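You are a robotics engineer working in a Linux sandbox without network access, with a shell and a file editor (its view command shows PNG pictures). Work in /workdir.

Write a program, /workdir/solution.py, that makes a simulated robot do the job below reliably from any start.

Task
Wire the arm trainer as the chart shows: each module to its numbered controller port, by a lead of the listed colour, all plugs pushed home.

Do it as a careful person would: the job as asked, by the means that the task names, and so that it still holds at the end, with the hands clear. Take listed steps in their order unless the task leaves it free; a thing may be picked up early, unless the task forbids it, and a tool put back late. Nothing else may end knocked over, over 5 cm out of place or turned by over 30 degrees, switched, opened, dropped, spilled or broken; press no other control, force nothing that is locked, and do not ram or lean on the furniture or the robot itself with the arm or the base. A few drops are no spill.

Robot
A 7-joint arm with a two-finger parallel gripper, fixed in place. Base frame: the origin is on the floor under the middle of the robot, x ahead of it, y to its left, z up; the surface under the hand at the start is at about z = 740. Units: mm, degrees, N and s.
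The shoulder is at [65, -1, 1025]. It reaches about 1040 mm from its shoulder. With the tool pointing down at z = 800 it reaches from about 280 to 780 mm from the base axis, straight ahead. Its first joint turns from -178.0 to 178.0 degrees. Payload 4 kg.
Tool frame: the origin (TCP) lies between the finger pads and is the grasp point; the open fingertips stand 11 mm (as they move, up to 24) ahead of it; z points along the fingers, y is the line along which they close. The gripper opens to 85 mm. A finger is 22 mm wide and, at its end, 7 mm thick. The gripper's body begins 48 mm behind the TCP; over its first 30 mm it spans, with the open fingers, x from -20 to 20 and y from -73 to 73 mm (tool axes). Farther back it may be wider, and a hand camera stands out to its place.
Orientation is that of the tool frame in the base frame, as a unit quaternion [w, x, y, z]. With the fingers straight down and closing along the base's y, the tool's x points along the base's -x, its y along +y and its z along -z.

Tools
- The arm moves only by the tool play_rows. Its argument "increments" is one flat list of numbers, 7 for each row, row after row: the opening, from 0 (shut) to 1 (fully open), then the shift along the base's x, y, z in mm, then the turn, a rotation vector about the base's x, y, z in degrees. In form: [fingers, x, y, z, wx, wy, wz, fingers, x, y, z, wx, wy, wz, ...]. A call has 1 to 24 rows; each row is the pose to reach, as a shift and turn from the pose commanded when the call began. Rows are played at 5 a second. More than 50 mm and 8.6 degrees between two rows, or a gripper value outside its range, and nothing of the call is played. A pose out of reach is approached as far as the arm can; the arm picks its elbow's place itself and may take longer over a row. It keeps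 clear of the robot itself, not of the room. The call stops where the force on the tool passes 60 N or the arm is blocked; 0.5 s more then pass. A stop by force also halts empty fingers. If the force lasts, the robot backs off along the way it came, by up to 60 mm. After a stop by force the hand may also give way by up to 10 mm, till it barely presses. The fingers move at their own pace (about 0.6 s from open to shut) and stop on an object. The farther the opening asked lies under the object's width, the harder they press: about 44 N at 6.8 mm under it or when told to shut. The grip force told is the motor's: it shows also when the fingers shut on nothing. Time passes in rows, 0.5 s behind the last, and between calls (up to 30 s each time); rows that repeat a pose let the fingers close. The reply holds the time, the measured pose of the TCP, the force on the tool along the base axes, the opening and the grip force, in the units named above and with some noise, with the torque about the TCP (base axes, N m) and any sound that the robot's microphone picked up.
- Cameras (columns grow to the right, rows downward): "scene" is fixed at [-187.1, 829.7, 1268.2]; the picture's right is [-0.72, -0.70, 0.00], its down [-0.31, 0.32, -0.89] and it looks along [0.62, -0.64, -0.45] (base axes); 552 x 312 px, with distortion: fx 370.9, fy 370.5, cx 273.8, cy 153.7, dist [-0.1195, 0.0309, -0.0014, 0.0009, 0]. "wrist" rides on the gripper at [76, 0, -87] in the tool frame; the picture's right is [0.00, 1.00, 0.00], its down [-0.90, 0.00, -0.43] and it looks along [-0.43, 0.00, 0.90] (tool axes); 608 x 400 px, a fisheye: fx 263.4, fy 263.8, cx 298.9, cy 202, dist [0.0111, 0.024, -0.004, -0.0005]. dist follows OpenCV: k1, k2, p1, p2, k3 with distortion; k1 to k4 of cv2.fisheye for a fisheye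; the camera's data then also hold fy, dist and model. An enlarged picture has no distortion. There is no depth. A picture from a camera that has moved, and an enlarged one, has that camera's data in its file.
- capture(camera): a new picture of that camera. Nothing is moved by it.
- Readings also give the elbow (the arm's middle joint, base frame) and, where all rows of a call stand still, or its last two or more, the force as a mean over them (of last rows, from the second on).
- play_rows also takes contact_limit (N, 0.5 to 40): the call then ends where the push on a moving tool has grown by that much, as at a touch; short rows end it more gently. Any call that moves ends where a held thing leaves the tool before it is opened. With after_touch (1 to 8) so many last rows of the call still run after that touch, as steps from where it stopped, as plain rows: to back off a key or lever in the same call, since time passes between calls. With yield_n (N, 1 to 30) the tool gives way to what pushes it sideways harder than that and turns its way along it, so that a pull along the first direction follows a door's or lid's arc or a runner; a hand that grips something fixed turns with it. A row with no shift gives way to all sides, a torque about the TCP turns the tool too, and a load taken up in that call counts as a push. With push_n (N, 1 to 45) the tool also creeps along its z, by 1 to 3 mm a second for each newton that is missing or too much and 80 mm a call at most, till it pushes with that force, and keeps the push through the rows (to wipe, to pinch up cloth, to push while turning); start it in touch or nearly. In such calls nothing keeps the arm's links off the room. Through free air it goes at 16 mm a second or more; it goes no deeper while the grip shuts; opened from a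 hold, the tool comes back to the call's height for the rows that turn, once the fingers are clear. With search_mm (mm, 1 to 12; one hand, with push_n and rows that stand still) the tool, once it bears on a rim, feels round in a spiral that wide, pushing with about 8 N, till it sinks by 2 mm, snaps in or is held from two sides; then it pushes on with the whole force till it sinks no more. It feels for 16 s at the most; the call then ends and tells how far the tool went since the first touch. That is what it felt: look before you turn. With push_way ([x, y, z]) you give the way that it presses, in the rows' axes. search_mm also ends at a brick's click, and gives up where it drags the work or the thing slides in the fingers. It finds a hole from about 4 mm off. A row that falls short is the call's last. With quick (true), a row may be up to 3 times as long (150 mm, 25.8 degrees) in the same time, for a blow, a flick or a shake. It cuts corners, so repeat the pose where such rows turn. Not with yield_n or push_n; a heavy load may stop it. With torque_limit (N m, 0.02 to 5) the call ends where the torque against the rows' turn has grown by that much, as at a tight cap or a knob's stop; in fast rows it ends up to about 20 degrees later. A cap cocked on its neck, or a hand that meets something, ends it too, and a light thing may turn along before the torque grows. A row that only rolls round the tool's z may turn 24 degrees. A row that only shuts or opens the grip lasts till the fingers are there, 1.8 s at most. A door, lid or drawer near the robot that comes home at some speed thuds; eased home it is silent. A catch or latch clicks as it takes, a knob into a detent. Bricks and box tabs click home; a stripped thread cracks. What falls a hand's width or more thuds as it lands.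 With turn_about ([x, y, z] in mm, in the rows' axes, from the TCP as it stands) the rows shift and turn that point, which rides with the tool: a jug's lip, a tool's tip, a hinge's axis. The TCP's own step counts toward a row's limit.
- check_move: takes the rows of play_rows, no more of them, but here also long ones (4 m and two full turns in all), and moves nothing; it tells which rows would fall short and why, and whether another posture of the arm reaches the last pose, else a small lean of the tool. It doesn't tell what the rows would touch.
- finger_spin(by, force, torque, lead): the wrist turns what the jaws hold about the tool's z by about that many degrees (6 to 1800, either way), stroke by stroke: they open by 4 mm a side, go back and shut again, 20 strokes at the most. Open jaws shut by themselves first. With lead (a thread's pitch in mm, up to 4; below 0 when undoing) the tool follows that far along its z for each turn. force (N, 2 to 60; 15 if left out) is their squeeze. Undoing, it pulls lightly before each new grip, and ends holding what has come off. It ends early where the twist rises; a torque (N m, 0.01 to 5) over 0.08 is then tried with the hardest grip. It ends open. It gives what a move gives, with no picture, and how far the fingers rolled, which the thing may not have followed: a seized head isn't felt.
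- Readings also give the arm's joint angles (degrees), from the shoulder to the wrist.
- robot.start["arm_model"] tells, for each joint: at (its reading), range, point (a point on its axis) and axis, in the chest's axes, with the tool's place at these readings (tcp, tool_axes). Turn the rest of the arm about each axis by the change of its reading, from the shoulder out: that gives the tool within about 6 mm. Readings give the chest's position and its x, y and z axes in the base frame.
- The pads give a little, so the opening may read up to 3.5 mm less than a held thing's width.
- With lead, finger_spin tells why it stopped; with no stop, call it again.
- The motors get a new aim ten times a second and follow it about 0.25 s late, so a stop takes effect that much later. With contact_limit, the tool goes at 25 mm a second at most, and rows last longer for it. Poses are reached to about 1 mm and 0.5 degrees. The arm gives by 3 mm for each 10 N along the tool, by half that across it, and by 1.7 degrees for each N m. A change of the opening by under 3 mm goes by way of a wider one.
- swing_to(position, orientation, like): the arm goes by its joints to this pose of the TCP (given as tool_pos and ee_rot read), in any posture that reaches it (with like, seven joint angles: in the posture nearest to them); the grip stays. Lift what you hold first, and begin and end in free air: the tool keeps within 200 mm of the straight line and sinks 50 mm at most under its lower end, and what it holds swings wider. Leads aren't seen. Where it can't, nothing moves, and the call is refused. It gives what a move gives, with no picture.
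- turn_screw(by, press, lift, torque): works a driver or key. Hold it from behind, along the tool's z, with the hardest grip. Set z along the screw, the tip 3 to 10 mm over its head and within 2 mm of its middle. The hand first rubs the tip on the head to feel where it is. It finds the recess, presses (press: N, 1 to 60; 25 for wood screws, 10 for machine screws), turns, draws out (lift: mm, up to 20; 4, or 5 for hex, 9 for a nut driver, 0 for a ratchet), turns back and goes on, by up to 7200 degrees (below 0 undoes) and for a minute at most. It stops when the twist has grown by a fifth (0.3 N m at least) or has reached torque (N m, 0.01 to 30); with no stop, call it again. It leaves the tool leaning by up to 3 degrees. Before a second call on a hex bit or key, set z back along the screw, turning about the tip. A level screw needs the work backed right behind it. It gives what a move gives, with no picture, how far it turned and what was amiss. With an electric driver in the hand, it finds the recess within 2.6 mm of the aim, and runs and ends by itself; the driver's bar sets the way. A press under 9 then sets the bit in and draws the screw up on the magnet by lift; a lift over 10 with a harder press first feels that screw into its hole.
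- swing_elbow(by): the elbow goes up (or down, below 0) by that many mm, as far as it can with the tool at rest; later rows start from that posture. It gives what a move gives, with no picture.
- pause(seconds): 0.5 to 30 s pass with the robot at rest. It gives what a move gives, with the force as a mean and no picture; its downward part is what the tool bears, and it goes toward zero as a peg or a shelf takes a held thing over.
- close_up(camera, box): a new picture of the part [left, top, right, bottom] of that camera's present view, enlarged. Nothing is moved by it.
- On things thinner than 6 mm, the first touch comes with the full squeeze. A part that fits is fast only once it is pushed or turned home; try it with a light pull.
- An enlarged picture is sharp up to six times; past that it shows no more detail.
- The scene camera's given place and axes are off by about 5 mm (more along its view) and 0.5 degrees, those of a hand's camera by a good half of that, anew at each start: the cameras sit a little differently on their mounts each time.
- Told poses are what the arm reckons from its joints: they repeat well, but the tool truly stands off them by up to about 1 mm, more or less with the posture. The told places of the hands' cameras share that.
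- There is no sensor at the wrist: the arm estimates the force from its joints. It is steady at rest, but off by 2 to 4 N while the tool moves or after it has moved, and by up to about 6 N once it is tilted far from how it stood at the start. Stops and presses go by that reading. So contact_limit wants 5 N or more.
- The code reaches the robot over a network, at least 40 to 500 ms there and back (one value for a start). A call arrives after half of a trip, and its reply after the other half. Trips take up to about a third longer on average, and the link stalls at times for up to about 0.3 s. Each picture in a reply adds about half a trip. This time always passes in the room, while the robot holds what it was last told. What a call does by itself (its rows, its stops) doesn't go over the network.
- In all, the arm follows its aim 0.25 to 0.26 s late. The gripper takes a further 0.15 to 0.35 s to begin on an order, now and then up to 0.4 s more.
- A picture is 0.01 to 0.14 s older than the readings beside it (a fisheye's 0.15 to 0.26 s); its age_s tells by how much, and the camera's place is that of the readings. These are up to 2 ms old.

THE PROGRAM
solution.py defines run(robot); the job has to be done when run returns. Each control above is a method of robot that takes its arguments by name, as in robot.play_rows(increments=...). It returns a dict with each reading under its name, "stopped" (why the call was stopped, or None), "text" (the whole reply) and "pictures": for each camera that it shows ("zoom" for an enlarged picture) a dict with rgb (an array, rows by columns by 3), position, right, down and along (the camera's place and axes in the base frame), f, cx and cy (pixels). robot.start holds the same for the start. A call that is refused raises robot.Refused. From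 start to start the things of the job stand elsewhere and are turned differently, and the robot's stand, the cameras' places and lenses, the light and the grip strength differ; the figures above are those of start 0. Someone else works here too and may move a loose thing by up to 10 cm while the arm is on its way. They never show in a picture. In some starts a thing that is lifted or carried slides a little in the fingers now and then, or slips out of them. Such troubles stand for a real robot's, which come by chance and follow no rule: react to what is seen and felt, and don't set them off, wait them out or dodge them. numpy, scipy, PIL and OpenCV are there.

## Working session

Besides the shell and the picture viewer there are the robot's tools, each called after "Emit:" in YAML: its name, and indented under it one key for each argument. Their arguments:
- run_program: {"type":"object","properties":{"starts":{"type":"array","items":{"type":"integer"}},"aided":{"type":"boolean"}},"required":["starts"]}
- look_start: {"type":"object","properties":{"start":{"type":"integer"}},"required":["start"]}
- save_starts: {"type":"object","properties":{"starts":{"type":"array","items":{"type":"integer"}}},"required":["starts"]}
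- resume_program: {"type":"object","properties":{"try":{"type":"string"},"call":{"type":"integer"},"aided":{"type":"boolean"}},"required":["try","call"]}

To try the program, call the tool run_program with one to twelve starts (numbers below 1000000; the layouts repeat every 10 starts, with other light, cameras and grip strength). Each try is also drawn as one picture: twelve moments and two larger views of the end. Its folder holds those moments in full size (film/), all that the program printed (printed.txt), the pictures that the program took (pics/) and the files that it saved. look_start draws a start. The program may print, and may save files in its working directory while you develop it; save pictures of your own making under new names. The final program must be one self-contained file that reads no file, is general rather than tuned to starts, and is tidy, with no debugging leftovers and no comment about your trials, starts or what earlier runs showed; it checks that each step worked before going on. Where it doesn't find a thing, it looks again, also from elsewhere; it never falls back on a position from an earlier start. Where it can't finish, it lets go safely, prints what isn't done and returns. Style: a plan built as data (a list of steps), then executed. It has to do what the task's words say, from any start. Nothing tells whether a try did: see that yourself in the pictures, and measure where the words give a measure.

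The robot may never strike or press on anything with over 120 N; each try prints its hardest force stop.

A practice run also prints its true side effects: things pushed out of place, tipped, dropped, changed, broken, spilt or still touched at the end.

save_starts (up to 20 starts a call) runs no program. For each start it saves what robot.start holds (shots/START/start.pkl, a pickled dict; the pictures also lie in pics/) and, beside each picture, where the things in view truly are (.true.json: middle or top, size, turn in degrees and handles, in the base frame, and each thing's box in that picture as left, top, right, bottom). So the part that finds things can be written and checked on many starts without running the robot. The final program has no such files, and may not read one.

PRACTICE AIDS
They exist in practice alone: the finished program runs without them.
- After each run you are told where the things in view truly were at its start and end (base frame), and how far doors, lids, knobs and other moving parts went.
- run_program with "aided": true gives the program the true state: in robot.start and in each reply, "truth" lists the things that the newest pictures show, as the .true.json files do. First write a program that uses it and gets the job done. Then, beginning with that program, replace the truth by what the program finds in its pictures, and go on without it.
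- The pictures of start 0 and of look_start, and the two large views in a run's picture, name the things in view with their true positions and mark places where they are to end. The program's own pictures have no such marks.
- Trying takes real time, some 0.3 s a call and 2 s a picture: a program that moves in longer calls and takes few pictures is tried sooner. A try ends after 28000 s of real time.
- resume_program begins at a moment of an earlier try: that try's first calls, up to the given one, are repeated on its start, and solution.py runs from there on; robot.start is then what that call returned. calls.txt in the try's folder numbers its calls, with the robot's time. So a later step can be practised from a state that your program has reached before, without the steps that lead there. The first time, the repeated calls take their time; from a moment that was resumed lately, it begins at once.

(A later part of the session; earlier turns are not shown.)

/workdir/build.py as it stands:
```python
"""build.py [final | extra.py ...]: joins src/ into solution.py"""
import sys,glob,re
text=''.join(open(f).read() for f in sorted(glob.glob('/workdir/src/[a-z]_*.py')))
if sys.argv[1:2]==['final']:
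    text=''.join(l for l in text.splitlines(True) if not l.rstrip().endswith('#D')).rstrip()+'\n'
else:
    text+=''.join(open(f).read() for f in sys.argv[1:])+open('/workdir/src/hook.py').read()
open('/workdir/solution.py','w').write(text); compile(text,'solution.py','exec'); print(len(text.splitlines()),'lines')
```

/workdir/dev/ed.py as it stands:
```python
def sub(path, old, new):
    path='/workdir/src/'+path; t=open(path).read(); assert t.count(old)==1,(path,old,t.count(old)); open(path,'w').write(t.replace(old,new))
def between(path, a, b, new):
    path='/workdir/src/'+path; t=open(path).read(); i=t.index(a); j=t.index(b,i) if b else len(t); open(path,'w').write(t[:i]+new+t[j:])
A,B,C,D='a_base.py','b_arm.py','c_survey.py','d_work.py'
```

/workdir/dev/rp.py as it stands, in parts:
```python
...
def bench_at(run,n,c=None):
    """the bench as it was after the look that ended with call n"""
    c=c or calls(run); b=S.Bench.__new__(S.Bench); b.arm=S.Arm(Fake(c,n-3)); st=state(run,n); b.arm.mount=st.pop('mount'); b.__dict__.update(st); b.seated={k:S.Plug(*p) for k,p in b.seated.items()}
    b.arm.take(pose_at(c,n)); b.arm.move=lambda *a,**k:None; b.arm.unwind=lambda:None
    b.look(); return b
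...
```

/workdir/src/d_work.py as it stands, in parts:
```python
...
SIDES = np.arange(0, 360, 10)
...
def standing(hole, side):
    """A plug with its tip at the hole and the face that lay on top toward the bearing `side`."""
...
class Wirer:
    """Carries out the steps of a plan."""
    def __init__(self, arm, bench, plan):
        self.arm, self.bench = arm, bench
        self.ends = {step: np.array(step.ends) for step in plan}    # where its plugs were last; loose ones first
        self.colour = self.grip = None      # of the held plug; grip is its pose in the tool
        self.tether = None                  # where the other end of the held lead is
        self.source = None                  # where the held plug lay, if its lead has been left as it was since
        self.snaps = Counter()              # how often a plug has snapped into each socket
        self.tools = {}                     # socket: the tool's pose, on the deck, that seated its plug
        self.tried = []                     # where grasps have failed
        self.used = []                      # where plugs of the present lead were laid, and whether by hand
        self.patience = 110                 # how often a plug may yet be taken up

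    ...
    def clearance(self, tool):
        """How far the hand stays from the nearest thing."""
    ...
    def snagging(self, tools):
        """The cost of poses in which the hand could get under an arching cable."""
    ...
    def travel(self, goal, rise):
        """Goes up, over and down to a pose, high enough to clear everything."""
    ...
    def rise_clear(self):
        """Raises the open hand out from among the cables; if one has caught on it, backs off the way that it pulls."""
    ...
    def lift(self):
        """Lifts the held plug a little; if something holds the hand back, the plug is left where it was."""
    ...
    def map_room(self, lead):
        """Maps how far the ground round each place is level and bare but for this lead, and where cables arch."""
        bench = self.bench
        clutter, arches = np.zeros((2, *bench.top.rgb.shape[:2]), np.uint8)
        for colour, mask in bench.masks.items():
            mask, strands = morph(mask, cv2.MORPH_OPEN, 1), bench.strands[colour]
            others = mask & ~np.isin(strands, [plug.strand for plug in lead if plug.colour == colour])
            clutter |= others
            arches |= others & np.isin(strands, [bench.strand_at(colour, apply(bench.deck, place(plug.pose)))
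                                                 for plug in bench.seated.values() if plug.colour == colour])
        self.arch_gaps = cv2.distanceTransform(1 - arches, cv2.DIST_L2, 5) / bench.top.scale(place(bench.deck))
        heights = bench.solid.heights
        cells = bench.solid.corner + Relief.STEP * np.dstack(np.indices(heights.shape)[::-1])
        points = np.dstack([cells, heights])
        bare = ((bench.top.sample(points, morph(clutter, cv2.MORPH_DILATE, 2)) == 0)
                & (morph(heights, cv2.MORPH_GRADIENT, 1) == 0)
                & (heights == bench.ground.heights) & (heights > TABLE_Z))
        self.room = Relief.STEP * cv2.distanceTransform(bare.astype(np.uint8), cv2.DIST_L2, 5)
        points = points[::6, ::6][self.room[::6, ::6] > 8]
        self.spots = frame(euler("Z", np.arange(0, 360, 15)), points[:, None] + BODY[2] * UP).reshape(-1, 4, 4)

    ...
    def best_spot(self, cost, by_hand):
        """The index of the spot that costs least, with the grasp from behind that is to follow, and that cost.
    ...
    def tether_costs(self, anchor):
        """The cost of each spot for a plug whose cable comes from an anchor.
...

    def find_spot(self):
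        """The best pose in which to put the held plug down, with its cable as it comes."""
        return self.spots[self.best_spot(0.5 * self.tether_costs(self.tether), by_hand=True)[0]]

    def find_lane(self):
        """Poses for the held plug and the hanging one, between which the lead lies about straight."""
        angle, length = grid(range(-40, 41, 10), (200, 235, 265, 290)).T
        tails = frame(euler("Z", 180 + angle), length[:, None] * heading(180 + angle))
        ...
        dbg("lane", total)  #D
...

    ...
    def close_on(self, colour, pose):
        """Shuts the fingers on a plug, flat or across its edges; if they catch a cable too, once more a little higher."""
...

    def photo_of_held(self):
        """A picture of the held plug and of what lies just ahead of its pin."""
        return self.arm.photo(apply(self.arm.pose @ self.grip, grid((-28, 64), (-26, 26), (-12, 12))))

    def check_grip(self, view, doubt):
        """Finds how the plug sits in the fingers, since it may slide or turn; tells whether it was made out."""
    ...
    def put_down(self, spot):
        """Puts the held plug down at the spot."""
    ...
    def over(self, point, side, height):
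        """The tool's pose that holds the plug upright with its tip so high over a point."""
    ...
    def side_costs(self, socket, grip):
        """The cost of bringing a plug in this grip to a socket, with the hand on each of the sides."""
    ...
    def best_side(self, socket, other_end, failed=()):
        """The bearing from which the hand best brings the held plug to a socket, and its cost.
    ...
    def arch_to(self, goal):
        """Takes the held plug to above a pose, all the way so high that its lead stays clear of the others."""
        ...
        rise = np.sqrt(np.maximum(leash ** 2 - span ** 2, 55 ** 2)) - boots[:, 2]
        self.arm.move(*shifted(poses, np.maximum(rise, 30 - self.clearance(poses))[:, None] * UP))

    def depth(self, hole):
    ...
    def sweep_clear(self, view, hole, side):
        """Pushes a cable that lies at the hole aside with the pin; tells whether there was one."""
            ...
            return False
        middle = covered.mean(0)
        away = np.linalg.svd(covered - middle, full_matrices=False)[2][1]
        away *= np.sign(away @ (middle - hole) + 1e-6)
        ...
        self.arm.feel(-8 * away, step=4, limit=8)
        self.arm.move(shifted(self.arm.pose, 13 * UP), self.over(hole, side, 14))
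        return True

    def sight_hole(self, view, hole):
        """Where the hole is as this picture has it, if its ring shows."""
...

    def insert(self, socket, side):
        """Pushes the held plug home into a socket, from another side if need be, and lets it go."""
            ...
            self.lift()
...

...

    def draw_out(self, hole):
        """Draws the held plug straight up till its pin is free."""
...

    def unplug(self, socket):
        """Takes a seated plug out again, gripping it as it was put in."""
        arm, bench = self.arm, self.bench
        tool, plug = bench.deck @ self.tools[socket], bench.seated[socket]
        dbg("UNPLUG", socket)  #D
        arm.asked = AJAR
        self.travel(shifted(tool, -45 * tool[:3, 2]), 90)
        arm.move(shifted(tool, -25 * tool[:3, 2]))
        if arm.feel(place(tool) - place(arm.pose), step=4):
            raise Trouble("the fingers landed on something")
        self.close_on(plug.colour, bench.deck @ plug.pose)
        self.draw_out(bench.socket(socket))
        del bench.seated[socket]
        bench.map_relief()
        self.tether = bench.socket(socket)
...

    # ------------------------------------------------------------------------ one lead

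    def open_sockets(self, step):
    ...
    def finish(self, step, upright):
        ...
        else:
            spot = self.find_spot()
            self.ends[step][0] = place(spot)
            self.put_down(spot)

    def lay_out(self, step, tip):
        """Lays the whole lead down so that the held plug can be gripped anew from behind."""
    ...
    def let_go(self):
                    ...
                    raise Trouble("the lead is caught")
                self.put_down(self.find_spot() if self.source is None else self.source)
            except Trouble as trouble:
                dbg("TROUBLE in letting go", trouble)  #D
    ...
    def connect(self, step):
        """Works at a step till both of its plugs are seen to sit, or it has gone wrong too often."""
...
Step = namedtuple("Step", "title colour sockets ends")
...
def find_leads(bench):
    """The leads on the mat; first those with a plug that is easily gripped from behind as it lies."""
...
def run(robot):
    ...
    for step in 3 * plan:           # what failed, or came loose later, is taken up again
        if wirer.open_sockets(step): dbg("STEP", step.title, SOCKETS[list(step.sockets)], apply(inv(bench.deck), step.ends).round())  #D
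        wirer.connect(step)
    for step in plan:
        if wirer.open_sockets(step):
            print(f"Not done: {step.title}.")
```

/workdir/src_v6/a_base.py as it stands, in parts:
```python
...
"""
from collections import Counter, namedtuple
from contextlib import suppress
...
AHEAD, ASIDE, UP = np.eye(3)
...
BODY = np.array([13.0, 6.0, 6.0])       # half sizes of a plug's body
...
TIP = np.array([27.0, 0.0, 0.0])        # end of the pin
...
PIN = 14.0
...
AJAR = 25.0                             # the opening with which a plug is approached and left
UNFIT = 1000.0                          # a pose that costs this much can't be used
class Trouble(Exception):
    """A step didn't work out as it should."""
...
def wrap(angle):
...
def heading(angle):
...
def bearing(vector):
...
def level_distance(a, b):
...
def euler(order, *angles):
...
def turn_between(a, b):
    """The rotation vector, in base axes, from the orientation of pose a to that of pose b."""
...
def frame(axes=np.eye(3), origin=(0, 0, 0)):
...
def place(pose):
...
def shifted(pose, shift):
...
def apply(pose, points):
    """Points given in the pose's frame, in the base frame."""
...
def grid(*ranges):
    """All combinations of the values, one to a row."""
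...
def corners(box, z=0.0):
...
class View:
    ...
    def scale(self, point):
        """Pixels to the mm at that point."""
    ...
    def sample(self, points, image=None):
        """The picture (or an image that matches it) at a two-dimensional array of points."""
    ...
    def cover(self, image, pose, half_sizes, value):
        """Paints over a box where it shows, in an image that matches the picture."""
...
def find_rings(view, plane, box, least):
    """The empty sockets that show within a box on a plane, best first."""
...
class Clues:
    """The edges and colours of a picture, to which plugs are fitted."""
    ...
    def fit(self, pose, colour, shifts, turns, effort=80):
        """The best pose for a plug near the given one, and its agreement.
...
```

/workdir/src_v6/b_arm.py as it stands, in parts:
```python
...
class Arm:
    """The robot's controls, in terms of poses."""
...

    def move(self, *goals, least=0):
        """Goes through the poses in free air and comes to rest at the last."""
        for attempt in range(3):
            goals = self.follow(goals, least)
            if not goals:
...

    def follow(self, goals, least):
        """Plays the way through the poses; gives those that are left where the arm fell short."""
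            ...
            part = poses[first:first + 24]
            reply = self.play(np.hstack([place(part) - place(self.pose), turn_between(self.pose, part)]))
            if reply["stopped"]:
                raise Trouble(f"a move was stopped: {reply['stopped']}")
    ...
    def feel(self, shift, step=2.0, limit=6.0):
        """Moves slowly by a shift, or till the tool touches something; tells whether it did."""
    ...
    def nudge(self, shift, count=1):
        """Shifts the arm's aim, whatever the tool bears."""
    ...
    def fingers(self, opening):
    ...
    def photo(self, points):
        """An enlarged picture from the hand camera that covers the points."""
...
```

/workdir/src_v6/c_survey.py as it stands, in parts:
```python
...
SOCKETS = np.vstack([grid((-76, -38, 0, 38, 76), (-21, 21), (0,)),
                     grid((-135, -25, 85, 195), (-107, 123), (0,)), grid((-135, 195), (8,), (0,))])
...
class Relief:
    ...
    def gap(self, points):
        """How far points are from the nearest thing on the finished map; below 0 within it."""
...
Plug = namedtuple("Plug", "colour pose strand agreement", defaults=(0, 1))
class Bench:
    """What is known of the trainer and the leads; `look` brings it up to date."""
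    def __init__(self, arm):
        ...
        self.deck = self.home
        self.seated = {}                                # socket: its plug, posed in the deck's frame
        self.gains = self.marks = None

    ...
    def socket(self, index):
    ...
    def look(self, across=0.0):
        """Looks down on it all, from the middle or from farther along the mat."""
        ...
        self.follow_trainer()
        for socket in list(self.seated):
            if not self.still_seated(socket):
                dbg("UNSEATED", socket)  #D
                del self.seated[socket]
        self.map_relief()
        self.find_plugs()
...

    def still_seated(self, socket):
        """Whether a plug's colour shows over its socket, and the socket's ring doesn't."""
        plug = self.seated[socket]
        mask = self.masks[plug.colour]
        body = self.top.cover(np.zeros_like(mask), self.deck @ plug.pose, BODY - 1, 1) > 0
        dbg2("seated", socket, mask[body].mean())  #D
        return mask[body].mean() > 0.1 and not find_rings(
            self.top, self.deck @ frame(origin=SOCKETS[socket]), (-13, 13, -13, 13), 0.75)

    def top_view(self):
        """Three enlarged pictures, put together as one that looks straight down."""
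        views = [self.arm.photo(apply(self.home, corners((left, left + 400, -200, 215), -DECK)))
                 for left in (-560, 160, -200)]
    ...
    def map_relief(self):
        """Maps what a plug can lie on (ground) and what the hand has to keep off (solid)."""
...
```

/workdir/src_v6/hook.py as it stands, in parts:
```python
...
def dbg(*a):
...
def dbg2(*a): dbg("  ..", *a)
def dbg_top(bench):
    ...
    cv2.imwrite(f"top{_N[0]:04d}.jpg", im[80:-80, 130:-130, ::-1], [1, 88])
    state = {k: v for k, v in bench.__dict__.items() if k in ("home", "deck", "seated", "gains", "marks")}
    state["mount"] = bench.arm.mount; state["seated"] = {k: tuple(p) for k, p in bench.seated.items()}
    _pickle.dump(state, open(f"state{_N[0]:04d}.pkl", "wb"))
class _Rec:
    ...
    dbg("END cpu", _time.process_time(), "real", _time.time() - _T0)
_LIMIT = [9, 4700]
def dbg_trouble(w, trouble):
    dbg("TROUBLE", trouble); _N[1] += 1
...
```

View /workdir/v/a.png

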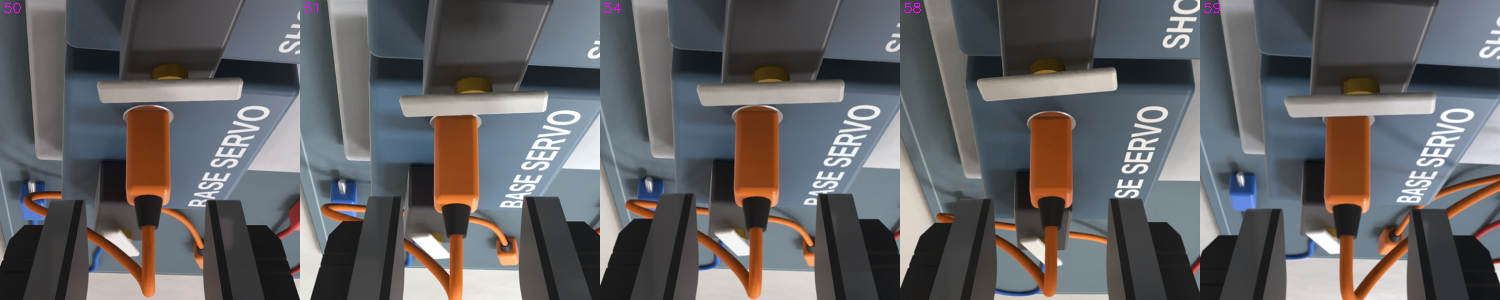

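```bash
cd /workdir/dev; cat > e25.py <<'E'
from ed import *
# ---- arm: guarded moves
sub(B,'''    def move(self, *goals, least=0):
        """Goes through the poses in free air and comes to rest at the last."""
        for attempt in range(3):
            goals = self.follow(goals, least)''','''    def move(self, *goals, least=0, **options):
        """Goes through the poses in free air and comes to rest at the last."""
        for attempt in range(3):
            goals = self.follow(goals, least, options)''')
sub(B,'def follow(self, goals, least):','def follow(self, goals, least, options):')
sub(B,'turn_between(self.pose, part)]))\n','turn_between(self.pose, part)]), **options)\n')
# ---- survey: plugs are remembered
sub(C,'''        self.seated = {}                                # socket: its plug, posed in the deck's frame
''','''        self.plugged = {}                               # socket: the plug that was put in, posed in the deck's frame
        self.seated = {}                                # those of them that are seen to be there
''')
between(C,'        for socket in list(self.seated):\n','        self.map_relief()','''        dbg_seated(self)  #D
        self.seated = {socket: plug for socket, plug in self.plugged.items() if self.still_seated(socket)}
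''')
between(C,'    def still_seated','    def top_view','''    def still_seated(self, socket):
        """Whether a plug's colour shows over its socket, and the socket's ring doesn't; or neither is in view."""
        plug = self.plugged[socket]
        mask = self.masks[plug.colour]
        body = self.top.cover(np.zeros_like(mask), self.deck @ plug.pose, BODY - 1, 1) > 0
        dbg2("seated", socket, mask[body].mean())  #D
        if not self.top.rgb[body].any(1).all():
            return socket in self.seated
        return mask[body].mean() > 0.1 and not find_rings(
            self.top, self.deck @ frame(origin=SOCKETS[socket]), (-13, 13, -13, 13), 0.75)

''')
sub(D,'        del bench.seated[socket]\n','        del bench.seated[socket], bench.plugged[socket]\n')
# ---- cable gaps
sub(D,'''        self.arch_gaps = cv2.distanceTransform(1 - arches, cv2.DIST_L2, 5) / bench.top.scale(place(bench.deck))
''','''        self.arch_gaps, self.cable_gaps = [
            cv2.distanceTransform(1 - mask, cv2.DIST_L2, 5) / bench.top.scale(place(bench.deck))
            for mask in (arches, cables)]
''')
sub(D,'clutter, arches = np.zeros((2, *bench','cables, clutter, arches = np.zeros((3, *bench')
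sub(D,'            clutter |= others\n','            cables |= mask\n            clutter |= others\n')
sub(D,'''    def photo_of_held(self):
        """A picture of the held plug and of what lies just ahead of its pin."""
        return self.arm.photo(apply(self.arm.pose @ self.grip, grid((-28, 64), (-26, 26), (-12, 12))))
''','''    def photo_of_held(self, *holes):
        """A picture of the held plug, of what lies just ahead of its pin, and of the hole that it is meant for."""
        points = apply(self.arm.pose @ self.grip, grid((-28, 64), (-26, 26), (-12, 12)))
        return self.arm.photo(np.vstack([points, *(hole + corners((-14, 14, -14, 14)) for hole in holes)]))
''')
sub(D,'''        self.arm.move(*shifted(poses, np.maximum(rise, 30 - self.clearance(poses))[:, None] * UP))
''','''        poses = shifted(poses, np.maximum(rise, 30 - self.clearance(poses))[:, None] * UP)
        start = self.arm.pose
        try:
            self.arm.move(*poses, contact_limit=15)
        except Trouble:
            passed = norm(place(poses) - place(self.arm.pose), axis=1).argmin()
            self.arm.move(*poses[:passed][::-1], start)
            raise
''')
sub(D,'''        middle = covered.mean(0)
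        away =''','''        middle, before = covered.mean(0), self.arm.pose
        away =''')
sub(D,'self.arm.move(shifted(self.arm.pose, 13 * UP), self.over(hole, side, 14))','self.arm.move(shifted(self.arm.pose, 13 * UP), before)')
between(D,'    def insert(self','    def draw_out','''    def way_in(self, hole, side, tried):
        """Where the pin is best brought down: at the hole, or beside it if a cable hangs there.

        From above, the plug would trap such a cable under its shoulder; from the side it pushes it away.
        """
        radius, angle = grid((0, 12, 18, 24), range(0, 360, 30)).T
        points = hole + radius[:, None] * heading(angle)
        gaps = self.bench.top.sample(points[:, None] + np.outer(range(0, 61, 5), UP), self.cable_gaps).min(1)
        burden = self.burden(self.over(points, side, 3.5))
        cost = (radius / 3 + 2 * np.maximum(13 - gaps, 0) + np.maximum(burden - burden[0], 0) / 2
                + UNFIT * (self.bench.solid.gap(points + (PIN + 3) * UP) < 11)
                + sum(25 * np.exp(-(level_distance(points, point) / 15) ** 2) for point in tried))
        dbg("way in", euler("Z", side).T @ (points[cost.argmin()] - hole), "gap", gaps[0], gaps[cost.argmin()], "burden", burden[0], burden[cost.argmin()])  #D
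        return points[cost.argmin()]

    def insert(self, socket, side):
        """Puts the held plug into a socket, from another side if need be, and takes the hand away."""
        failed = []
        while not self.seat(socket, side):
            failed.append(side)
            side, cost = self.best_side(socket, self.tether, failed)
            if len(failed) > 2 or cost >= UNFIT:
                raise Trouble("the plug doesn't go in")
            self.lift()
            self.arch_to(self.over(self.bench.socket(socket), side, 14))
        self.rise_clear()

    def seat(self, socket, side):
        """Aims the pin at the hole, and round it if it misses, pushes and lets go; tells whether the plug is home."""
        arm, hole = self.arm, self.bench.socket(socket)
        offsets = [0 * AHEAD, *(2.1 * heading(np.array([180, -120, 60, 120, -60, 0])))]
        ways, blocked = [], 0       # times in a row that something was in the way
        dbg("insert", socket, SOCKETS[socket], "side", wrap(side - bearing(self.bench.deck[:3, 0])), "cost", self.side_costs(socket, self.grip)[side // 10], "snag", self.snagging(self.over(hole, side, -PIN)[None]))  #D
        for _ in range(9):
            if blocked or not ways:
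                ways.append(self.way_in(hole, side, ways))
                self.travel(self.over(ways[-1], side, 14), 45)
            else:
                arm.move(self.over(ways[-1], side, 5), self.over(ways[-1], side, 14))
            view = self.photo_of_held(hole)
            if blocked and self.sweep_clear(view, hole, side):
                view = self.photo_of_held(hole)
            self.check_grip(view, 0.7)
            if self.burden(self.over(hole, side, -PIN)) >= UNFIT:
                break
            aim = self.sight_hole(view, hole) + euler("Z", side) @ (offsets[0] + 0.5 * AHEAD)
            arm.move(self.over(ways[-1] + aim - hole, side, 3.5), self.over(aim, side, 3.5))
            arm.feel(-15 * UP, step=1.5)
            if 1.7 < self.depth(hole) < 4.5:        # on the hole's rim, from which the pin may slide in
                dbg("rim", self.depth(hole))  #D
                arm.feel(-9 * UP, step=1.5, limit=11)
            entered = self.depth(hole) > 4.5
            blocked = blocked + 1 if entered or self.depth(hole) < -1.5 else 0
            dbg("depth", self.depth(hole), "offset", tuple((offsets[0] + 0.5 * AHEAD)[:2].round(1).tolist()), "off", euler("Z", side).T @ (apply(arm.pose @ self.grip, TIP) - aim))  #D
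            if entered and self.push_home(hole) and self.leave(socket, side):
                return True
            self.draw_out(hole)
            offsets = offsets if blocked else offsets[1:]
            if not offsets or blocked > 2:
                break
        return False

    def push_home(self, hole):
        """Pushes the entered plug in as far as it goes; tells whether it snapped in."""
        aimed, snapped = self.depth(hole), False
        for target in (PIN + 9, PIN + 15):          # the arm gives way, so these set the force
            snapped |= "snap" in self.arm.nudge((aimed - target) * UP, 4)["text"]
            aimed = target
            dbg("push", snapped, self.depth(hole), self.arm.reply["force"])  #D
            if not PIN - 6 < self.depth(hole) < PIN + 4:
                break
        self.arm.nudge((aimed - self.depth(hole)) * UP, 2)
        dbg("relaxed", self.depth(hole))  #D
        if not snapped and self.depth(hole) > PIN - 0.5:
            self.draw_out(hole)
            raise Trouble("the socket isn't where it was")
        return snapped

    def leave(self, socket, side):
        """Lets go of the pushed plug and has a look at it; tells whether it is home, and else grips it again."""
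        arm, bench = self.arm, self.bench
        hole, tool = bench.socket(socket), arm.pose
        home, rise = standing(hole - PIN * UP, side), PIN - self.depth(hole)
        bench.seated[socket] = bench.plugged[socket] = Plug(self.colour, inv(bench.deck) @ home)
        self.tools[socket] = inv(bench.deck) @ tool
        self.grip = None
        arm.fingers(AJAR)
        arm.feel(-45 * tool[:3, 2], step=5, limit=5)
        view = arm.photo(hole + grid((-26, 26), (-26, 26), (-14, 45)))
        pose, agreement = Clues(view, bench.gains, place(home)).fit(
            shifted(home, UP), self.colour, np.diag([0.7, 0.7, 1.5]), (5, 1, 1), effort=30)
        dbg("height", socket, pose[2, 3] - home[2, 3], agreement, "felt", rise)  #D
        self.rises[socket].append(pose[2, 3] - home[2, 3] if agreement > 0.75 else rise)
        if self.is_home(socket) or len(self.rises[socket]) > 5:
            return True
        dbg("PROUD", socket)  #D
        self.take_hold(socket)
        return False

    def is_home(self, socket):
        """Whether the plug in a socket was seen to be all the way in; a doubt that repeats counts for less."""
        rises = self.rises[socket]
        return socket in self.bench.seated and rises[-1] < 0.5 + 0.25 * min(len(rises), 4)

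    def take_hold(self, socket):
        """Grips a seated plug as it was put in; the open hand stands behind that pose."""
        arm, bench = self.arm, self.bench
        tool, plug = bench.deck @ self.tools[socket], bench.seated[socket]
        arm.move(shifted(tool, -25 * tool[:3, 2]))
        if arm.feel(place(tool) - place(arm.pose), step=4):
            raise Trouble("the fingers landed on something")
        self.close_on(plug.colour, bench.deck @ plug.pose)
        del bench.seated[socket], bench.plugged[socket]

''')
between(D,'    def unplug','    # ------------------------------------------------------------------------ one lead','''    def unplug(self, socket):
        """Takes a seated plug out again and lifts it a little."""
        tool = self.bench.deck @ self.tools[socket]
        dbg("UNPLUG", socket)  #D
        self.arm.asked = AJAR
        self.travel(shifted(tool, -45 * tool[:3, 2]), 90)
        self.take_hold(socket)
        self.tether = self.bench.socket(socket)
        self.draw_out(self.tether)
        self.bench.map_relief()
        self.lift()
        self.check_grip(self.photo_of_held(), 1.5)

''')
sub(D,'''        self.snaps = Counter()              # how often a plug has snapped into each socket
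''','''        self.rises = defaultdict(list)      # socket: how far from home its plug stood, each time that it went in
''')
sub(A,'import Counter, namedtuple','import Counter, defaultdict, namedtuple')
sub(D,'''            spot = self.find_spot()
            self.ends[step][0] = place(spot)
            self.put_down(spot)
''','''            self.ends[step][0] = place(self.set_aside())
''')
sub(D,'''    def lay_out(self''','''    def set_aside(self):
        """Puts the held plug down where it is best gripped anew, and tells where that is."""
        spot = self.spots[self.best_spot(0.5 * self.tether_costs(self.tether), by_hand=True)[0]]
        self.arch_to(spot @ inv(self.grip))
        self.put_down(spot)
        return spot

    def lay_out(self''')
between(D,'    def find_spot','    def find_lane','')
sub(D,'''                self.put_down(self.find_spot() if self.source is None else self.source)
''','''                if self.source is None:
                    self.set_aside()
                else:
                    self.put_down(self.source)
''')
sub(D,'''        if wirer.open_sockets(step):
            print(f"Not done: {step.title}.")''','''        if wirer.open_sockets(step):
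            print(f"Not done: {step.title}.")
        elif not all(map(wirer.is_home, step.sockets)):
            print(f"Not done: a plug of {step.title} isn't all the way in.")''')
t=open('/workdir/src/hook.py').read()
t=t.replace('def dbg_trouble','''def dbg_seated(b):
    for s in b.plugged:
        if (s in b.seated) != bool(b.still_seated(s)): dbg("UNSEATED" if s in b.seated else "RESEATED", s)
def dbg_trouble''').replace('_LIMIT = [9, 4700]','_LIMIT = [9, 5400]').replace('("home", "deck", "seated", "gains", "marks")','("home", "deck", "gains", "marks")')
t=t.replace('for k, p in bench.seated.items()}\n','for k, p in bench.seated.items()}\n')
open('/workdir/src/hook.py','w').write(t)
t=open('rp.py').read().replace("b.seated={k:S.Plug(*p) for k,p in b.seated.items()}","b.seated={k:S.Plug(*p) for k,p in b.seated.items()}; b.plugged=dict(b.seated)"); open('rp.py','w').write(t)
E
python e25.py && cd .. && python build.py && grep -n 'find_spot\|snaps' src/*.py; grep -h 'push False\|relaxed' runs/020_*/log.txt runs/018_*/log.txt | grep -B1 relaxed | grep -A1 'push False' | grep relaxed | awk '{printf "%s ", $3}'; cat dev/summ.py
```

```text
1834 lines
15.25 15.25 14.67 14.96 14.88 13.42 14.62 12.79 12.74 12.03 12.00 12.44 12.13 15.15 15.02 15.01 14.62 15.47 12.38 12.11 14.45 14.99 20.01 20.49 11.87 """summ.py GLOB: one line per step"""
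import re,sys,glob,numpy as np
for f in sorted(glob.glob(f'/workdir/runs/{sys.argv[1]}/log.txt')):
    out=[f[14:-8]]; t=0
    for l in open(f):
        m=re.match(r'\[(\d+)\] (.*)',l)
        if not m: continue
        n,s=m[1],m[2]
        if s.startswith('  ..'):
            k=re.search(r' t (\S+)',s); t=float(k[1]) if k else t
            if 'pop' in s or 'thud' in s: out[-1]+=f' <{n} '+s[s.index('heard')+7:][:12]+'>'
            continue
        if s.startswith('ABORT'): out[-1]+=' ABORT'; break
        if s.startswith('STEP'): out.append(f'  {n}@{t:.0f}s row{s[9:11]}:')
        elif s.startswith('pick'):
            k=re.match(r'pick \w+ \[(.*?), (.*?), (.*?)\] head (\S+) grasp (\d+) (\S+)',s); out[-1]+=f' P{n}({float(k[1]):.0f},{float(k[2]):.0f},h{float(k[4]):.0f})g{k[5]}'
        elif s.startswith(('lay at','put at')):
            k=re.match(r'(...) at \[(.*?), (.*?), (.*?)\] head (\S+)',s); out[-1]+=f' {k[1]}({float(k[2]):.0f},{float(k[3]):.0f},h{float(k[5]):.0f})'
        elif s.startswith('insert'):
            k=re.match(r'insert (\d+) .* side (\S+)',s); out[-1]+=f' I{k[1]}/{float(k[2]):.0f}'
        elif s.startswith('depth'): out[-1]+='.' if float(s.split()[1])>4.5 else 'x'
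        elif s.startswith('home'): out[-1]+='!'
        elif s.startswith('NO RING'): out[-1]+='n'
        elif s.startswith('TROUBLE'): out[-1]+=f' **{n} '+s[8:48]+'**'
        elif s.split()[0] in ('SWEEP','HOOKED','SHORT','SWING','UNSEATED','UNPLUG','OPENING','OVER','CRASH','ABORT','REFUSED','chart'): out[-1]+=f' {s.split()[0]}{n}'
        elif s.startswith('END'): out.append('  '+s+f' t {t}')
    print('\n'.join(out))
```

```bash
cd /workdir/dev; python - <<'E'
import glob,re
for f in sorted(glob.glob('/workdir/runs/020_*/log.txt')):
    for l in open(f):
        m=re.match(r'\[(\d+)\] insert (\d+) ',l)
        if m: cur=m[2]
        if '] push' in l: last=l.split()[2]
        if '] relaxed' in l and last=='False': print(f[23:25],l.split()[0],cur,l.split()[2],end=' | ')
E
cat > e26.py <<'E'
from ed import *
between(D,'        hole, tool = bench.socket(socket), arm.pose\n','        if self.is_home(socket) or','''        hole, tool = bench.socket(socket), arm.pose
        home, rise = standing(hole - PIN * UP, side), PIN - self.depth(hole)
        self.grip = None
        arm.fingers(AJAR)
        arm.feel(-45 * tool[:3, 2], step=5, limit=5)
        view = arm.photo(hole + grid((-26, 26), (-26, 26), (-14, 45)))
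        pose, agreement = Clues(view, bench.gains, place(home)).fit(
            shifted(home, UP), self.colour, np.diag([0.7, 0.7, 1.5]), (5, 1, 1), effort=30)
        dbg("height", socket, pose[2, 3] - home[2, 3], agreement, "felt", rise)  #D
        if agreement > 0.75:
            rise = pose[2, 3] - home[2, 3]
        self.rises[socket].append(rise)
        self.tools[socket], pose = inv(bench.deck) @ shifted(np.array([tool, home]), max(rise, 0) * UP)
        bench.seated[socket] = bench.plugged[socket] = Plug(self.colour, pose)
''')
E
python e26.py
sed -i "s/elif s.startswith('home'): out\[-1\]+='!'/elif s.startswith('height'): k=s.split(); out[-1]+=f'[{float(k[2]):.1f}'+('?' if float(k[3])<0.75 else '')+']'\n        elif s.startswith('way in') and 'in [0.0, 0.0' not in s.replace('-0.0','0.0'): out[-1]+='w'/; s/'UNSEATED',/'UNSEATED','RESEATED',/" summ.py
cat > expE.py <<'E'


def run(robot):
    global dbg_grip
    dbg_grip = lambda w: None
    arm = Arm(robot); bench = Bench(arm); bench.look()
    leads = sorted((l for l in find_leads(bench) if l.colour == "orange"), key=lambda l: l.points[0, 0])
    one, three = Step("row 1 ", "orange", (1, 13), leads[0].ends), Step("row 3 ", "orange", (11, 5), leads[1].ends)
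    w = Wirer(arm, bench, [one, three])
    def side_at(angle): return SIDES[abs(wrap(SIDES - bearing(bench.deck[:3, 0]) - angle)).argmin()]
    best, way = w.best_side, w.way_in
    def best_side(socket, other, failed=()):
        side, cost = best(socket, other, failed)
        if socket in (11, 13, 1) and not failed: side = 0 * side + side_at(4 if socket == 11 else -15)
        if np.ndim(other) == 2 and socket in (5, 13): cost = cost + 2000
        return side, cost
    w.best_side = best_side
    w.way_in = lambda hole, side, tried: hole if not tried and norm(hole - bench.socket(11)) < 1 else way(hole, side, tried)
    dbg("STEP row 1 "); w.connect(one)
    opened = w.open_sockets
    insert = w.insert
    def stop(socket, side):
        insert(socket, side); bench.look(); raise SystemError
    w.insert = stop
    dbg("STEP row 3 "); w.connect(three)
E
cd ..; python build.py dev/expE.py
```

```text
54 [749] 7 13.42 | 58 [369] 5 12.79 | 58 [390] 5 12.03 | 58 [398] 5 12.00 | 58 [410] 5 12.44 | 58 [418] 5 12.13 | 58 [646] 7 15.15 | 58 [660] 7 15.02 | 58 [674] 7 15.01 | 58 [688] 7 14.62 | 58 [707] 7 15.47 | 58 [721] 7 12.38 | 58 [736] 7 12.11 | 58 [751] 7 14.45 | 58 [771] 7 14.99 | 58 [785] 7 20.01 | 58 [799] 7 20.49 | 58 [813] 7 11.87 | 1861 lines
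```

Emit:
run_program:
  starts: [50,51,52,55,58,59]
  aided: true

```text
start 50: the program ran to its end; ended at 307 s after 117 calls; force stops 0; side effects: none; picture: runs/022_start50/film.png
truly, at the start (base frame, mm): orange lead middle [334.0, 578.0, 753.0]; orange plug middle [386.0, 497.0, 756.0], turned -40.0 degrees; orange plug middle [413.0, 523.0, 756.0], turned -50.0 degrees; orange lead middle [894.0, 101.0, 753.0]; orange plug middle [815.0, 155.0, 756.0], turned -43.0 degrees; orange plug middle [842.0, 182.0, 756.0], turned -48.0 degrees; yellow lead middle [178.0, 428.0, 753.0]; yellow plug middle [230.0, 347.0, 756.0], turned -40.0 degrees; yellow plug middle [257.0, 373.0, 756.0], turned -50.0 degrees; yellow lead middle [738.0, -49.0, 753.0]; yellow plug middle [660.0, 5.0, 756.0], turned -43.0 degrees; yellow plug middle [687.0, 32.0, 756.0], turned -48.0 degrees; blue lead middle [386.0, 628.0, 753.0]; blue plug middle [437.0, 547.0, 756.0], turned -39.0 degrees; blue plug middle [465.0, 573.0, 756.0], turned -48.0 degrees; blue lead middle [790.0, 1.0, 753.0]
truly, at the end (base frame, mm): orange lead middle [521.0, 386.0, 813.0]; orange plug middle [608.0, 368.0, 790.0], turned -61.0 degrees; orange plug middle [499.0, 334.0, 790.0], turned -60.0 degrees; orange lead middle [434.0, 501.0, 806.0]; orange plug middle [531.0, 447.0, 790.0], turned 139.0 degrees; orange plug middle [309.0, 553.0, 756.0], turned 52.0 degrees; yellow lead middle [178.0, 428.0, 753.0]; yellow plug middle [230.0, 347.0, 756.0], turned -88.0 degrees; yellow plug middle [257.0, 373.0, 756.0], turned -98.0 degrees; yellow lead middle [738.0, -49.0, 753.0]; yellow plug middle [660.0, 5.0, 756.0], turned -28.0 degrees; yellow plug middle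 [687.0, 32.0, 756.0], turned -40.0 degrees; blue lead middle [386.0, 628.0, 753.0]; blue plug middle [437.0, 547.0, 756.0], turned -91.0 degrees; blue plug middle [465.0, 573.0, 756.0], turned -100.0 degrees; blue lead middle [790.0, 1.0, 753.0]
CRASH

start 51: the program ran to its end; ended at 309 s after 118 calls; force stops 0; side effects: none; picture: runs/022_start51/film.png
truly, at the start (base frame, mm): orange lead middle [331.0, 567.0, 753.0]; orange plug middle [385.0, 487.0, 756.0], turned -39.0 degrees; orange plug middle [412.0, 514.0, 756.0], turned -48.0 degrees; orange lead middle [903.0, 103.0, 753.0]; orange plug middle [822.0, 156.0, 756.0], turned -41.0 degrees; yellow lead middle [179.0, 414.0, 753.0]; yellow plug middle [233.0, 334.0, 756.0], turned -39.0 degrees; yellow plug middle [260.0, 361.0, 756.0], turned -48.0 degrees; yellow lead middle [751.0, -51.0, 753.0]; yellow plug middle [670.0, 2.0, 756.0], turned -41.0 degrees; yellow plug middle [697.0, 29.0, 756.0], turned -47.0 degrees; blue lead middle [382.0, 618.0, 753.0]; blue plug middle [436.0, 538.0, 756.0], turned -38.0 degrees; blue plug middle [462.0, 565.0, 756.0], turned -47.0 degrees; blue lead middle [801.0, 1.0, 753.0]; blue plug middle [721.0, 53.0, 756.0], turned -40.0 degrees
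truly, at the end (base frame, mm): orange lead middle [529.0, 390.0, 817.0]; orange plug middle [502.0, 327.0, 790.0], turned -60.0 degrees; orange plug middle [610.0, 363.0, 790.0], turned -60.0 degrees; orange lead middle [432.0, 475.0, 805.0]; orange plug middle [336.0, 562.0, 756.0], turned -107.0 degrees; orange plug middle [532.0, 441.0, 790.0], turned -131.0 degrees; yellow lead middle [179.0, 414.0, 753.0]; yellow plug middle [233.0, 334.0, 756.0], turned 25.0 degrees; yellow plug middle [260.0, 361.0, 756.0], turned 25.0 degrees; yellow lead middle [751.0, -51.0, 753.0]; yellow plug middle [670.0, 2.0, 756.0], turned -118.0 degrees; yellow plug middle [697.0, 29.0, 756.0], turned -120.0 degrees; blue lead middle [382.0, 618.0, 753.0]; blue plug middle [437.0, 539.0, 756.0], turned 24.0 degrees; blue plug middle [462.0, 565.0, 756.0], turned 21.0 degrees; blue lead middle [801.0, 1.0, 753.0]
CRASH

start 52: the program ran to its end; ended at 273 s after 118 calls; force stops 0; side effects: none; picture: runs/022_start52/film.png
truly, at the start (base frame, mm): orange lead middle [367.0, 526.0, 753.0]; orange plug middle [424.0, 448.0, 756.0], turned -37.0 degrees; orange plug middle [449.0, 476.0, 756.0], turned -46.0 degrees; orange lead middle [954.0, 82.0, 753.0]; orange plug middle [872.0, 132.0, 756.0], turned -39.0 degrees; yellow lead middle [221.0, 368.0, 753.0]; yellow plug middle [277.0, 290.0, 756.0], turned -37.0 degrees; yellow plug middle [303.0, 318.0, 756.0], turned -46.0 degrees; yellow lead middle [807.0, -76.0, 753.0]; yellow plug middle [751.0, 1.0, 756.0], turned -45.0 degrees; blue lead middle [416.0, 579.0, 753.0]; blue plug middle [473.0, 501.0, 756.0], turned -36.0 degrees; blue plug middle [498.0, 529.0, 756.0], turned -45.0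 degrees; blue lead middle [856.0, -24.0, 753.0]; blue plug middle [774.0, 26.0, 756.0], turned -38.0 degrees; blue plug middle [800.0, 54.0, 756.0], turned -43.0 degrees
truly, at the end (base frame, mm): orange lead middle [571.0, 356.0, 818.0]; orange plug middle [546.0, 292.0, 790.0], turned -59.0 degrees; orange plug middle [653.0, 332.0, 790.0], turned -61.0 degrees; orange lead middle [510.0, 450.0, 796.0]; orange plug middle [572.0, 407.0, 790.0], turned 90.0 degrees; orange plug middle [387.0, 510.0, 756.0], turned 117.0 degrees; yellow lead middle [221.0, 368.0, 753.0]; yellow plug middle [277.0, 290.0, 756.0], turned 25.0 degrees; yellow plug middle [303.0, 318.0, 756.0], turned 29.0 degrees; yellow lead middle [807.0, -76.0, 753.0]; yellow plug middle [726.0, -27.0, 756.0], turned -116.0 degrees; yellow plug middle [751.0, 1.0, 756.0], turned -43.0 degrees; blue lead middle [416.0, 579.0, 753.0]; blue plug middle [473.0, 501.0, 756.0], turned 27.0 degrees; blue plug middle [498.0, 529.0, 756.0], turned 28.0 degrees; blue lead middle [856.0, -24.0, 753.0]
CRASH

start 55: the program ran to its end; ended at 255 s after 114 calls; force stops 0; side effects: none; picture: runs/022_start55/film.png
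truly, at the start (base frame, mm): orange lead middle [329.0, 499.0, 753.0]; orange plug middle [383.0, 419.0, 756.0], turned -39.0 degrees; orange plug middle [410.0, 446.0, 756.0], turned -48.0 degrees; orange lead middle [901.0, 35.0, 753.0]; orange plug middle [820.0, 87.0, 756.0], turned -41.0 degrees; orange plug middle [847.0, 114.0, 756.0], turned -47.0 degrees; yellow lead middle [177.0, 346.0, 753.0]; yellow plug middle [231.0, 266.0, 756.0], turned -39.0 degrees; yellow plug middle [258.0, 293.0, 756.0], turned -48.0 degrees; yellow lead middle [749.0, -119.0, 753.0]; yellow plug middle [668.0, -66.0, 756.0], turned -41.0 degrees; yellow plug middle [695.0, -39.0, 756.0], turned -47.0 degrees; blue lead middle [380.0, 550.0, 753.0]; blue plug middle [434.0, 470.0, 756.0], turned -38.0 degrees; blue plug middle [461.0, 497.0, 756.0], turned -47.0 degrees; blue lead middle [799.0, -67.0, 753.0]
truly, at the end (base frame, mm): orange lead middle [526.0, 315.0, 811.0]; orange plug middle [608.0, 295.0, 790.0], turned -60.0 degrees; orange plug middle [500.0, 259.0, 790.0], turned -61.0 degrees; orange lead middle [435.0, 387.0, 784.0]; orange plug middle [341.0, 487.0, 757.0], turned 18.0 degrees; orange plug middle [530.0, 373.0, 790.0], turned 140.0 degrees; yellow lead middle [177.0, 346.0, 753.0]; yellow plug middle [231.0, 266.0, 756.0], turned -86.0 degrees; yellow plug middle [258.0, 293.0, 756.0], turned -85.0 degrees; yellow lead middle [749.0, -119.0, 753.0]; yellow plug middle [668.0, -66.0, 756.0], turned 21.0 degrees; yellow plug middle [695.0, -39.0, 756.0], turned 24.0 degrees; blue lead middle [380.0, 550.0, 753.0]; blue plug middle [434.0, 470.0, 756.0], turned -91.0 degrees; blue plug middle [461.0, 497.0, 756.0], turned -98.0 degrees; blue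 lead middle [799.0, -67.0, 753.0]
CRASH

start 58: the program ran to its end; ended at 273 s after 115 calls; force stops 0; side effects: none; picture: runs/022_start58/film.png
truly, at the start (base frame, mm): orange lead middle [326.0, 500.0, 753.0]; orange plug middle [382.0, 422.0, 756.0], turned -37.0 degrees; orange plug middle [408.0, 449.0, 756.0], turned -47.0 degrees; orange lead middle [909.0, 51.0, 753.0]; orange plug middle [828.0, 101.0, 756.0], turned -40.0 degrees; orange plug middle [854.0, 129.0, 756.0], turned -45.0 degrees; yellow lead middle [179.0, 343.0, 753.0]; yellow plug middle [234.0, 264.0, 756.0], turned -37.0 degrees; yellow plug middle [260.0, 292.0, 756.0], turned -47.0 degrees; yellow lead middle [762.0, -107.0, 753.0]; yellow plug middle [680.0, -56.0, 756.0], turned -40.0 degrees; yellow plug middle [706.0, -28.0, 756.0], turned -45.0 degrees; blue lead middle [376.0, 552.0, 753.0]; blue plug middle [432.0, 474.0, 756.0], turned -36.0 degrees; blue plug middle [458.0, 502.0, 756.0], turned -45.0 degrees; blue lead middle [811.0, -54.0, 753.0]
truly, at the end (base frame, mm): orange lead middle [528.0, 322.0, 810.0]; orange plug middle [611.0, 303.0, 790.0], turned -61.0 degrees; orange plug middle [504.0, 264.0, 790.0], turned -59.0 degrees; orange lead middle [439.0, 396.0, 782.0]; orange plug middle [346.0, 495.0, 757.0], turned -44.0 degrees; orange plug middle [531.0, 379.0, 790.0], turned 172.0 degrees; yellow lead middle [179.0, 343.0, 753.0]; yellow plug middle [234.0, 264.0, 756.0], turned -111.0 degrees; yellow plug middle [260.0, 292.0, 756.0], turned -112.0 degrees; yellow lead middle [762.0, -107.0, 753.0]; yellow plug middle [680.0, -56.0, 756.0], turned 26.0 degrees; yellow plug middle [706.0, -28.0, 756.0], turned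 26.0 degrees; blue lead middle [376.0, 552.0, 753.0]; blue plug middle [432.0, 474.0, 756.0], turned -109.0 degrees; blue plug middle [458.0, 502.0, 756.0], turned -109.0 degrees; blue lead middle [811.0, -54.0, 753.0]
CRASH

start 59: the program ran to its end; ended at 280 s after 115 calls; force stops 0; side effects: none; picture: runs/022_start59/film.png
truly, at the start (base frame, mm): orange lead middle [322.0, 567.0, 753.0]; orange plug middle [377.0, 488.0, 756.0], turned -38.0 degrees; orange plug middle [403.0, 515.0, 756.0], turned -47.0 degrees; orange lead middle [899.0, 110.0, 753.0]; orange plug middle [818.0, 162.0, 756.0], turned -41.0 degrees; orange plug middle [844.0, 189.0, 756.0], turned -46.0 degrees; yellow lead middle [172.0, 412.0, 753.0]; yellow plug middle [227.0, 333.0, 756.0], turned -38.0 degrees; yellow plug middle [253.0, 360.0, 756.0], turned -47.0 degrees; yellow lead middle [749.0, -45.0, 753.0]; yellow plug middle [668.0, 6.0, 756.0], turned -41.0 degrees; yellow plug middle [694.0, 34.0, 756.0], turned -46.0 degrees; blue lead middle [372.0, 619.0, 753.0]; blue plug middle [427.0, 540.0, 756.0], turned -37.0 degrees; blue plug middle [453.0, 567.0, 756.0], turned -46.0 degrees; blue lead middle [799.0, 7.0, 753.0]
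truly, at the end (base frame, mm): orange lead middle [521.0, 391.0, 815.0]; orange plug middle [496.0, 329.0, 790.0], turned -59.0 degrees; orange plug middle [603.0, 367.0, 790.0], turned -59.0 degrees; orange lead middle [433.0, 460.0, 783.0]; orange plug middle [338.0, 558.0, 758.0], turned -40.0 degrees; orange plug middle [524.0, 444.0, 790.0], turned -176.0 degrees; yellow lead middle [172.0, 412.0, 753.0]; yellow plug middle [227.0, 333.0, 756.0], turned -115.0 degrees; yellow plug middle [253.0, 360.0, 756.0], turned -116.0 degrees; yellow lead middle [749.0, -45.0, 753.0]; yellow plug middle [668.0, 6.0, 756.0], turned -118.0 degrees; yellow plug middle [694.0, 34.0, 756.0], turned -121.0 degrees; blue lead middle [372.0, 619.0, 753.0]; blue plug middle [427.0, 540.0, 756.0], turned -109.0 degrees; blue plug middle [453.0, 567.0, 756.0], turned -105.0 degrees; blue lead middle [799.0, 7.0, 753.0]
CRASH
```

```bash
cd /workdir; python dev/summ.py '022_*'; grep -h 'way in\|height' runs/022_*/log.txt | cut -c1-110; grep -h -A6 CRASH runs/022_start50/log.txt | tail -3; tail -4 runs/022_start50/log.txt
```

```text
022_start50
  16@32s row1 : P18(-276,91,h-0)g7 lay(-307,73,h-179) I1/-14.[-0.8] SWING41 P47(-309,56,h172)g17 I13/-14.[-0.5]
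  69@172s row3 : P71(274,126,h180)g20 lay(-29,20,h-9) put(-315,65,h-179) P91(-314,66,h174)g5 lay(-366,64,h-179) I11/6.[-0.0] CRASH117
  END cpu 25.75 real 601.18 t 305.4
022_start51
  16@32s row1 : P18(-276,52,h-0)g10 lay(-297,72,h180) I1/-15.[-0.8] SWING41 P47(-303,85,h165)g10 I13/-15n.[-0.2]
  69@171s row3 : P71(275,125,h180)g20 lay(-17,12,h-15) put(-296,89,h165) P91(-12,30,h-18)g5 lay(-364,72,h180) I11/5.[-0.3] CRASH118
  END cpu 26.26 real 646.36 t 307.0
022_start52
  16@28s row1 : P18(-275,53,h0)g5 lay(-303,74,h178) I1/-17.[-0.2] SWING41 P47(-315,77,h152)g13 I13/-17.[-0.1]
  68@153s row3 : P70(275,163,h180)g103 lay(-20,12,h-12) put(-303,74,h178) P89(-30,9,h-27)g12 lay(-362,68,h178) I11/3 I11/-47.[-0.4] CRASH118
  END cpu 25.87 real 619.90 t 272.4
022_start55
  16@28s row1 : P18(-274,91,h0)g7 lay(-296,73,h180) I1/-15.[-0.9] P45(-300,56,h175)g17 I13/-15.[-0.5]
  67@141s row3 : P69(276,124,h180)g20 lay(-17,12,h-15) put(-296,89,h165) P89(-18,12,h-7)g5 lay(-364,73,h180) I11/5.[-0.3] CRASH114
  END cpu 26.28 real 557.15 t 254.2
022_start58
  16@30s row1 : P18(-276,91,h0)g5 lay(-303,71,h178) I1/-17.[-0.5] SWING40 P46(-304,56,h177)g12 I13/-17.[-0.3]
  68@154s row3 : P70(275,125,h180)g97 lay(-20,12,h-12) put(-304,71,h178) P90(-22,17,h-2)g10 OPENING93 lay(-363,81,h178) I11/3.[-0.1] CRASH115
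  END cpu 25.96 real 557.39 t 272.2
022_start59
  16@31s row1 : P18(-276,53,h-0)g5 lay(-304,68,h179) I1/-16.[-0.6] SWING41 P47(-306,81,h167)g10 I13/-16.[-0.9]
  69@161s row3 : P71(275,124,h180)g97 lay(-20,12,h-11) put(-304,68,h179) P90(-22,17,h-2)g10 OPENING93 lay(-364,77,h179) I11/4.[-0.5?] CRASH115
  END cpu 25.46 real 606.93 t 278.2
[29] way in [0.0, 0.0, 0.0] gap 148.86 148.86 burden 0.00 0.00
[39] height 1 -0.83 1.02 felt -1.09
[54] way in [0.0, 0.0, 0.0] gap 102.35 102.35 burden 1.00 1.00
[64] height 13 -0.53 0.97 felt -0.69
[112] height 11 -0.03 1.06 felt 0.06
[29] way in [0.0, 0.0, 0.0] gap 148.96 148.96 burden 0.00 0.00
[39] height 1 -0.77 0.95 felt -0.86
[54] way in [0.0, 0.0, 0.0] gap 101.68 101.68 burden 0.00 0.00
[64] height 13 -0.18 1.07 felt -0.35
[113] height 11 -0.30 1.08 felt -0.19
[29] way in [0.0, 0.0, 0.0] gap 149.48 149.48 burden 0.00 0.00
[39] height 1 -0.20 1.07 felt -0.09
[53] way in [0.0, 0.0, 0.0] gap 102.28 102.28 burden 9.17 9.17
[63] height 13 -0.15 1.12 felt 0.29
[113] height 11 -0.39 0.86 felt -0.39
[28] way in [0.0, 0.0, 0.0] gap 149.76 149.76 burden 0.00 0.00
[38] height 1 -0.90 1.07 felt -1.09
[52] way in [0.0, 0.0, 0.0] gap 102.43 102.43 burden 0.00 0.00
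[62] height 13 -0.54 0.94 felt -0.59
[109] height 11 -0.27 1.14 felt -0.01
[28] way in [0.0, 0.0, 0.0] gap 145.26 145.26 burden 0.00 0.00
[38] height 1 -0.53 1.01 felt -0.38
[53] way in [0.0, 0.0, 0.0] gap 102.11 102.11 burden 0.00 0.00
[63] height 13 -0.34 1.08 felt -0.58
[110] height 11 -0.10 0.87 felt -0.39
[29] way in [0.0, 0.0, 0.0] gap 148.93 148.93 burden 0.00 0.00
[39] height 1 -0.57 1.04 felt -0.66
[54] way in [0.0, 0.0, 0.0] gap 101.62 101.62 burden 0.00 0.00
[64] height 13 -0.87 1.12 felt -0.93
[110] height 11 -0.47 0.67 felt -0.80
  File "solution.py", line 1799, in run
    dbg("STEP row 3 "); w.connect(three)
                        ~~~~~~~~~^^^^^^^
                                        ^^^^^^^^^^^^^^^^^
SystemError

[117] END cpu 25.75 real 601.18
```

```bash
cd /workdir/dev; cat > expF.py <<'E'


def run(robot):
    global dbg_grip
    dbg_grip = lambda w: None
    arm = Arm(robot); bench = Bench(arm); bench.look()
    leads = sorted((l for l in find_leads(bench) if l.colour == "orange"), key=lambda l: l.points[0, 0])
    one = Step("row 1 ", "orange", (1, 13), leads[0].ends)
    w = Wirer(arm, bench, [one]); home = w.is_home
    w.is_home = lambda s: home(s) and len(w.rises[s]) > (1 if s == 1 else 3)
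    dbg("STEP row 1 "); w.connect(one)
E
cd ..; python build.py dev/expF.py
```

```text
1847 lines
```

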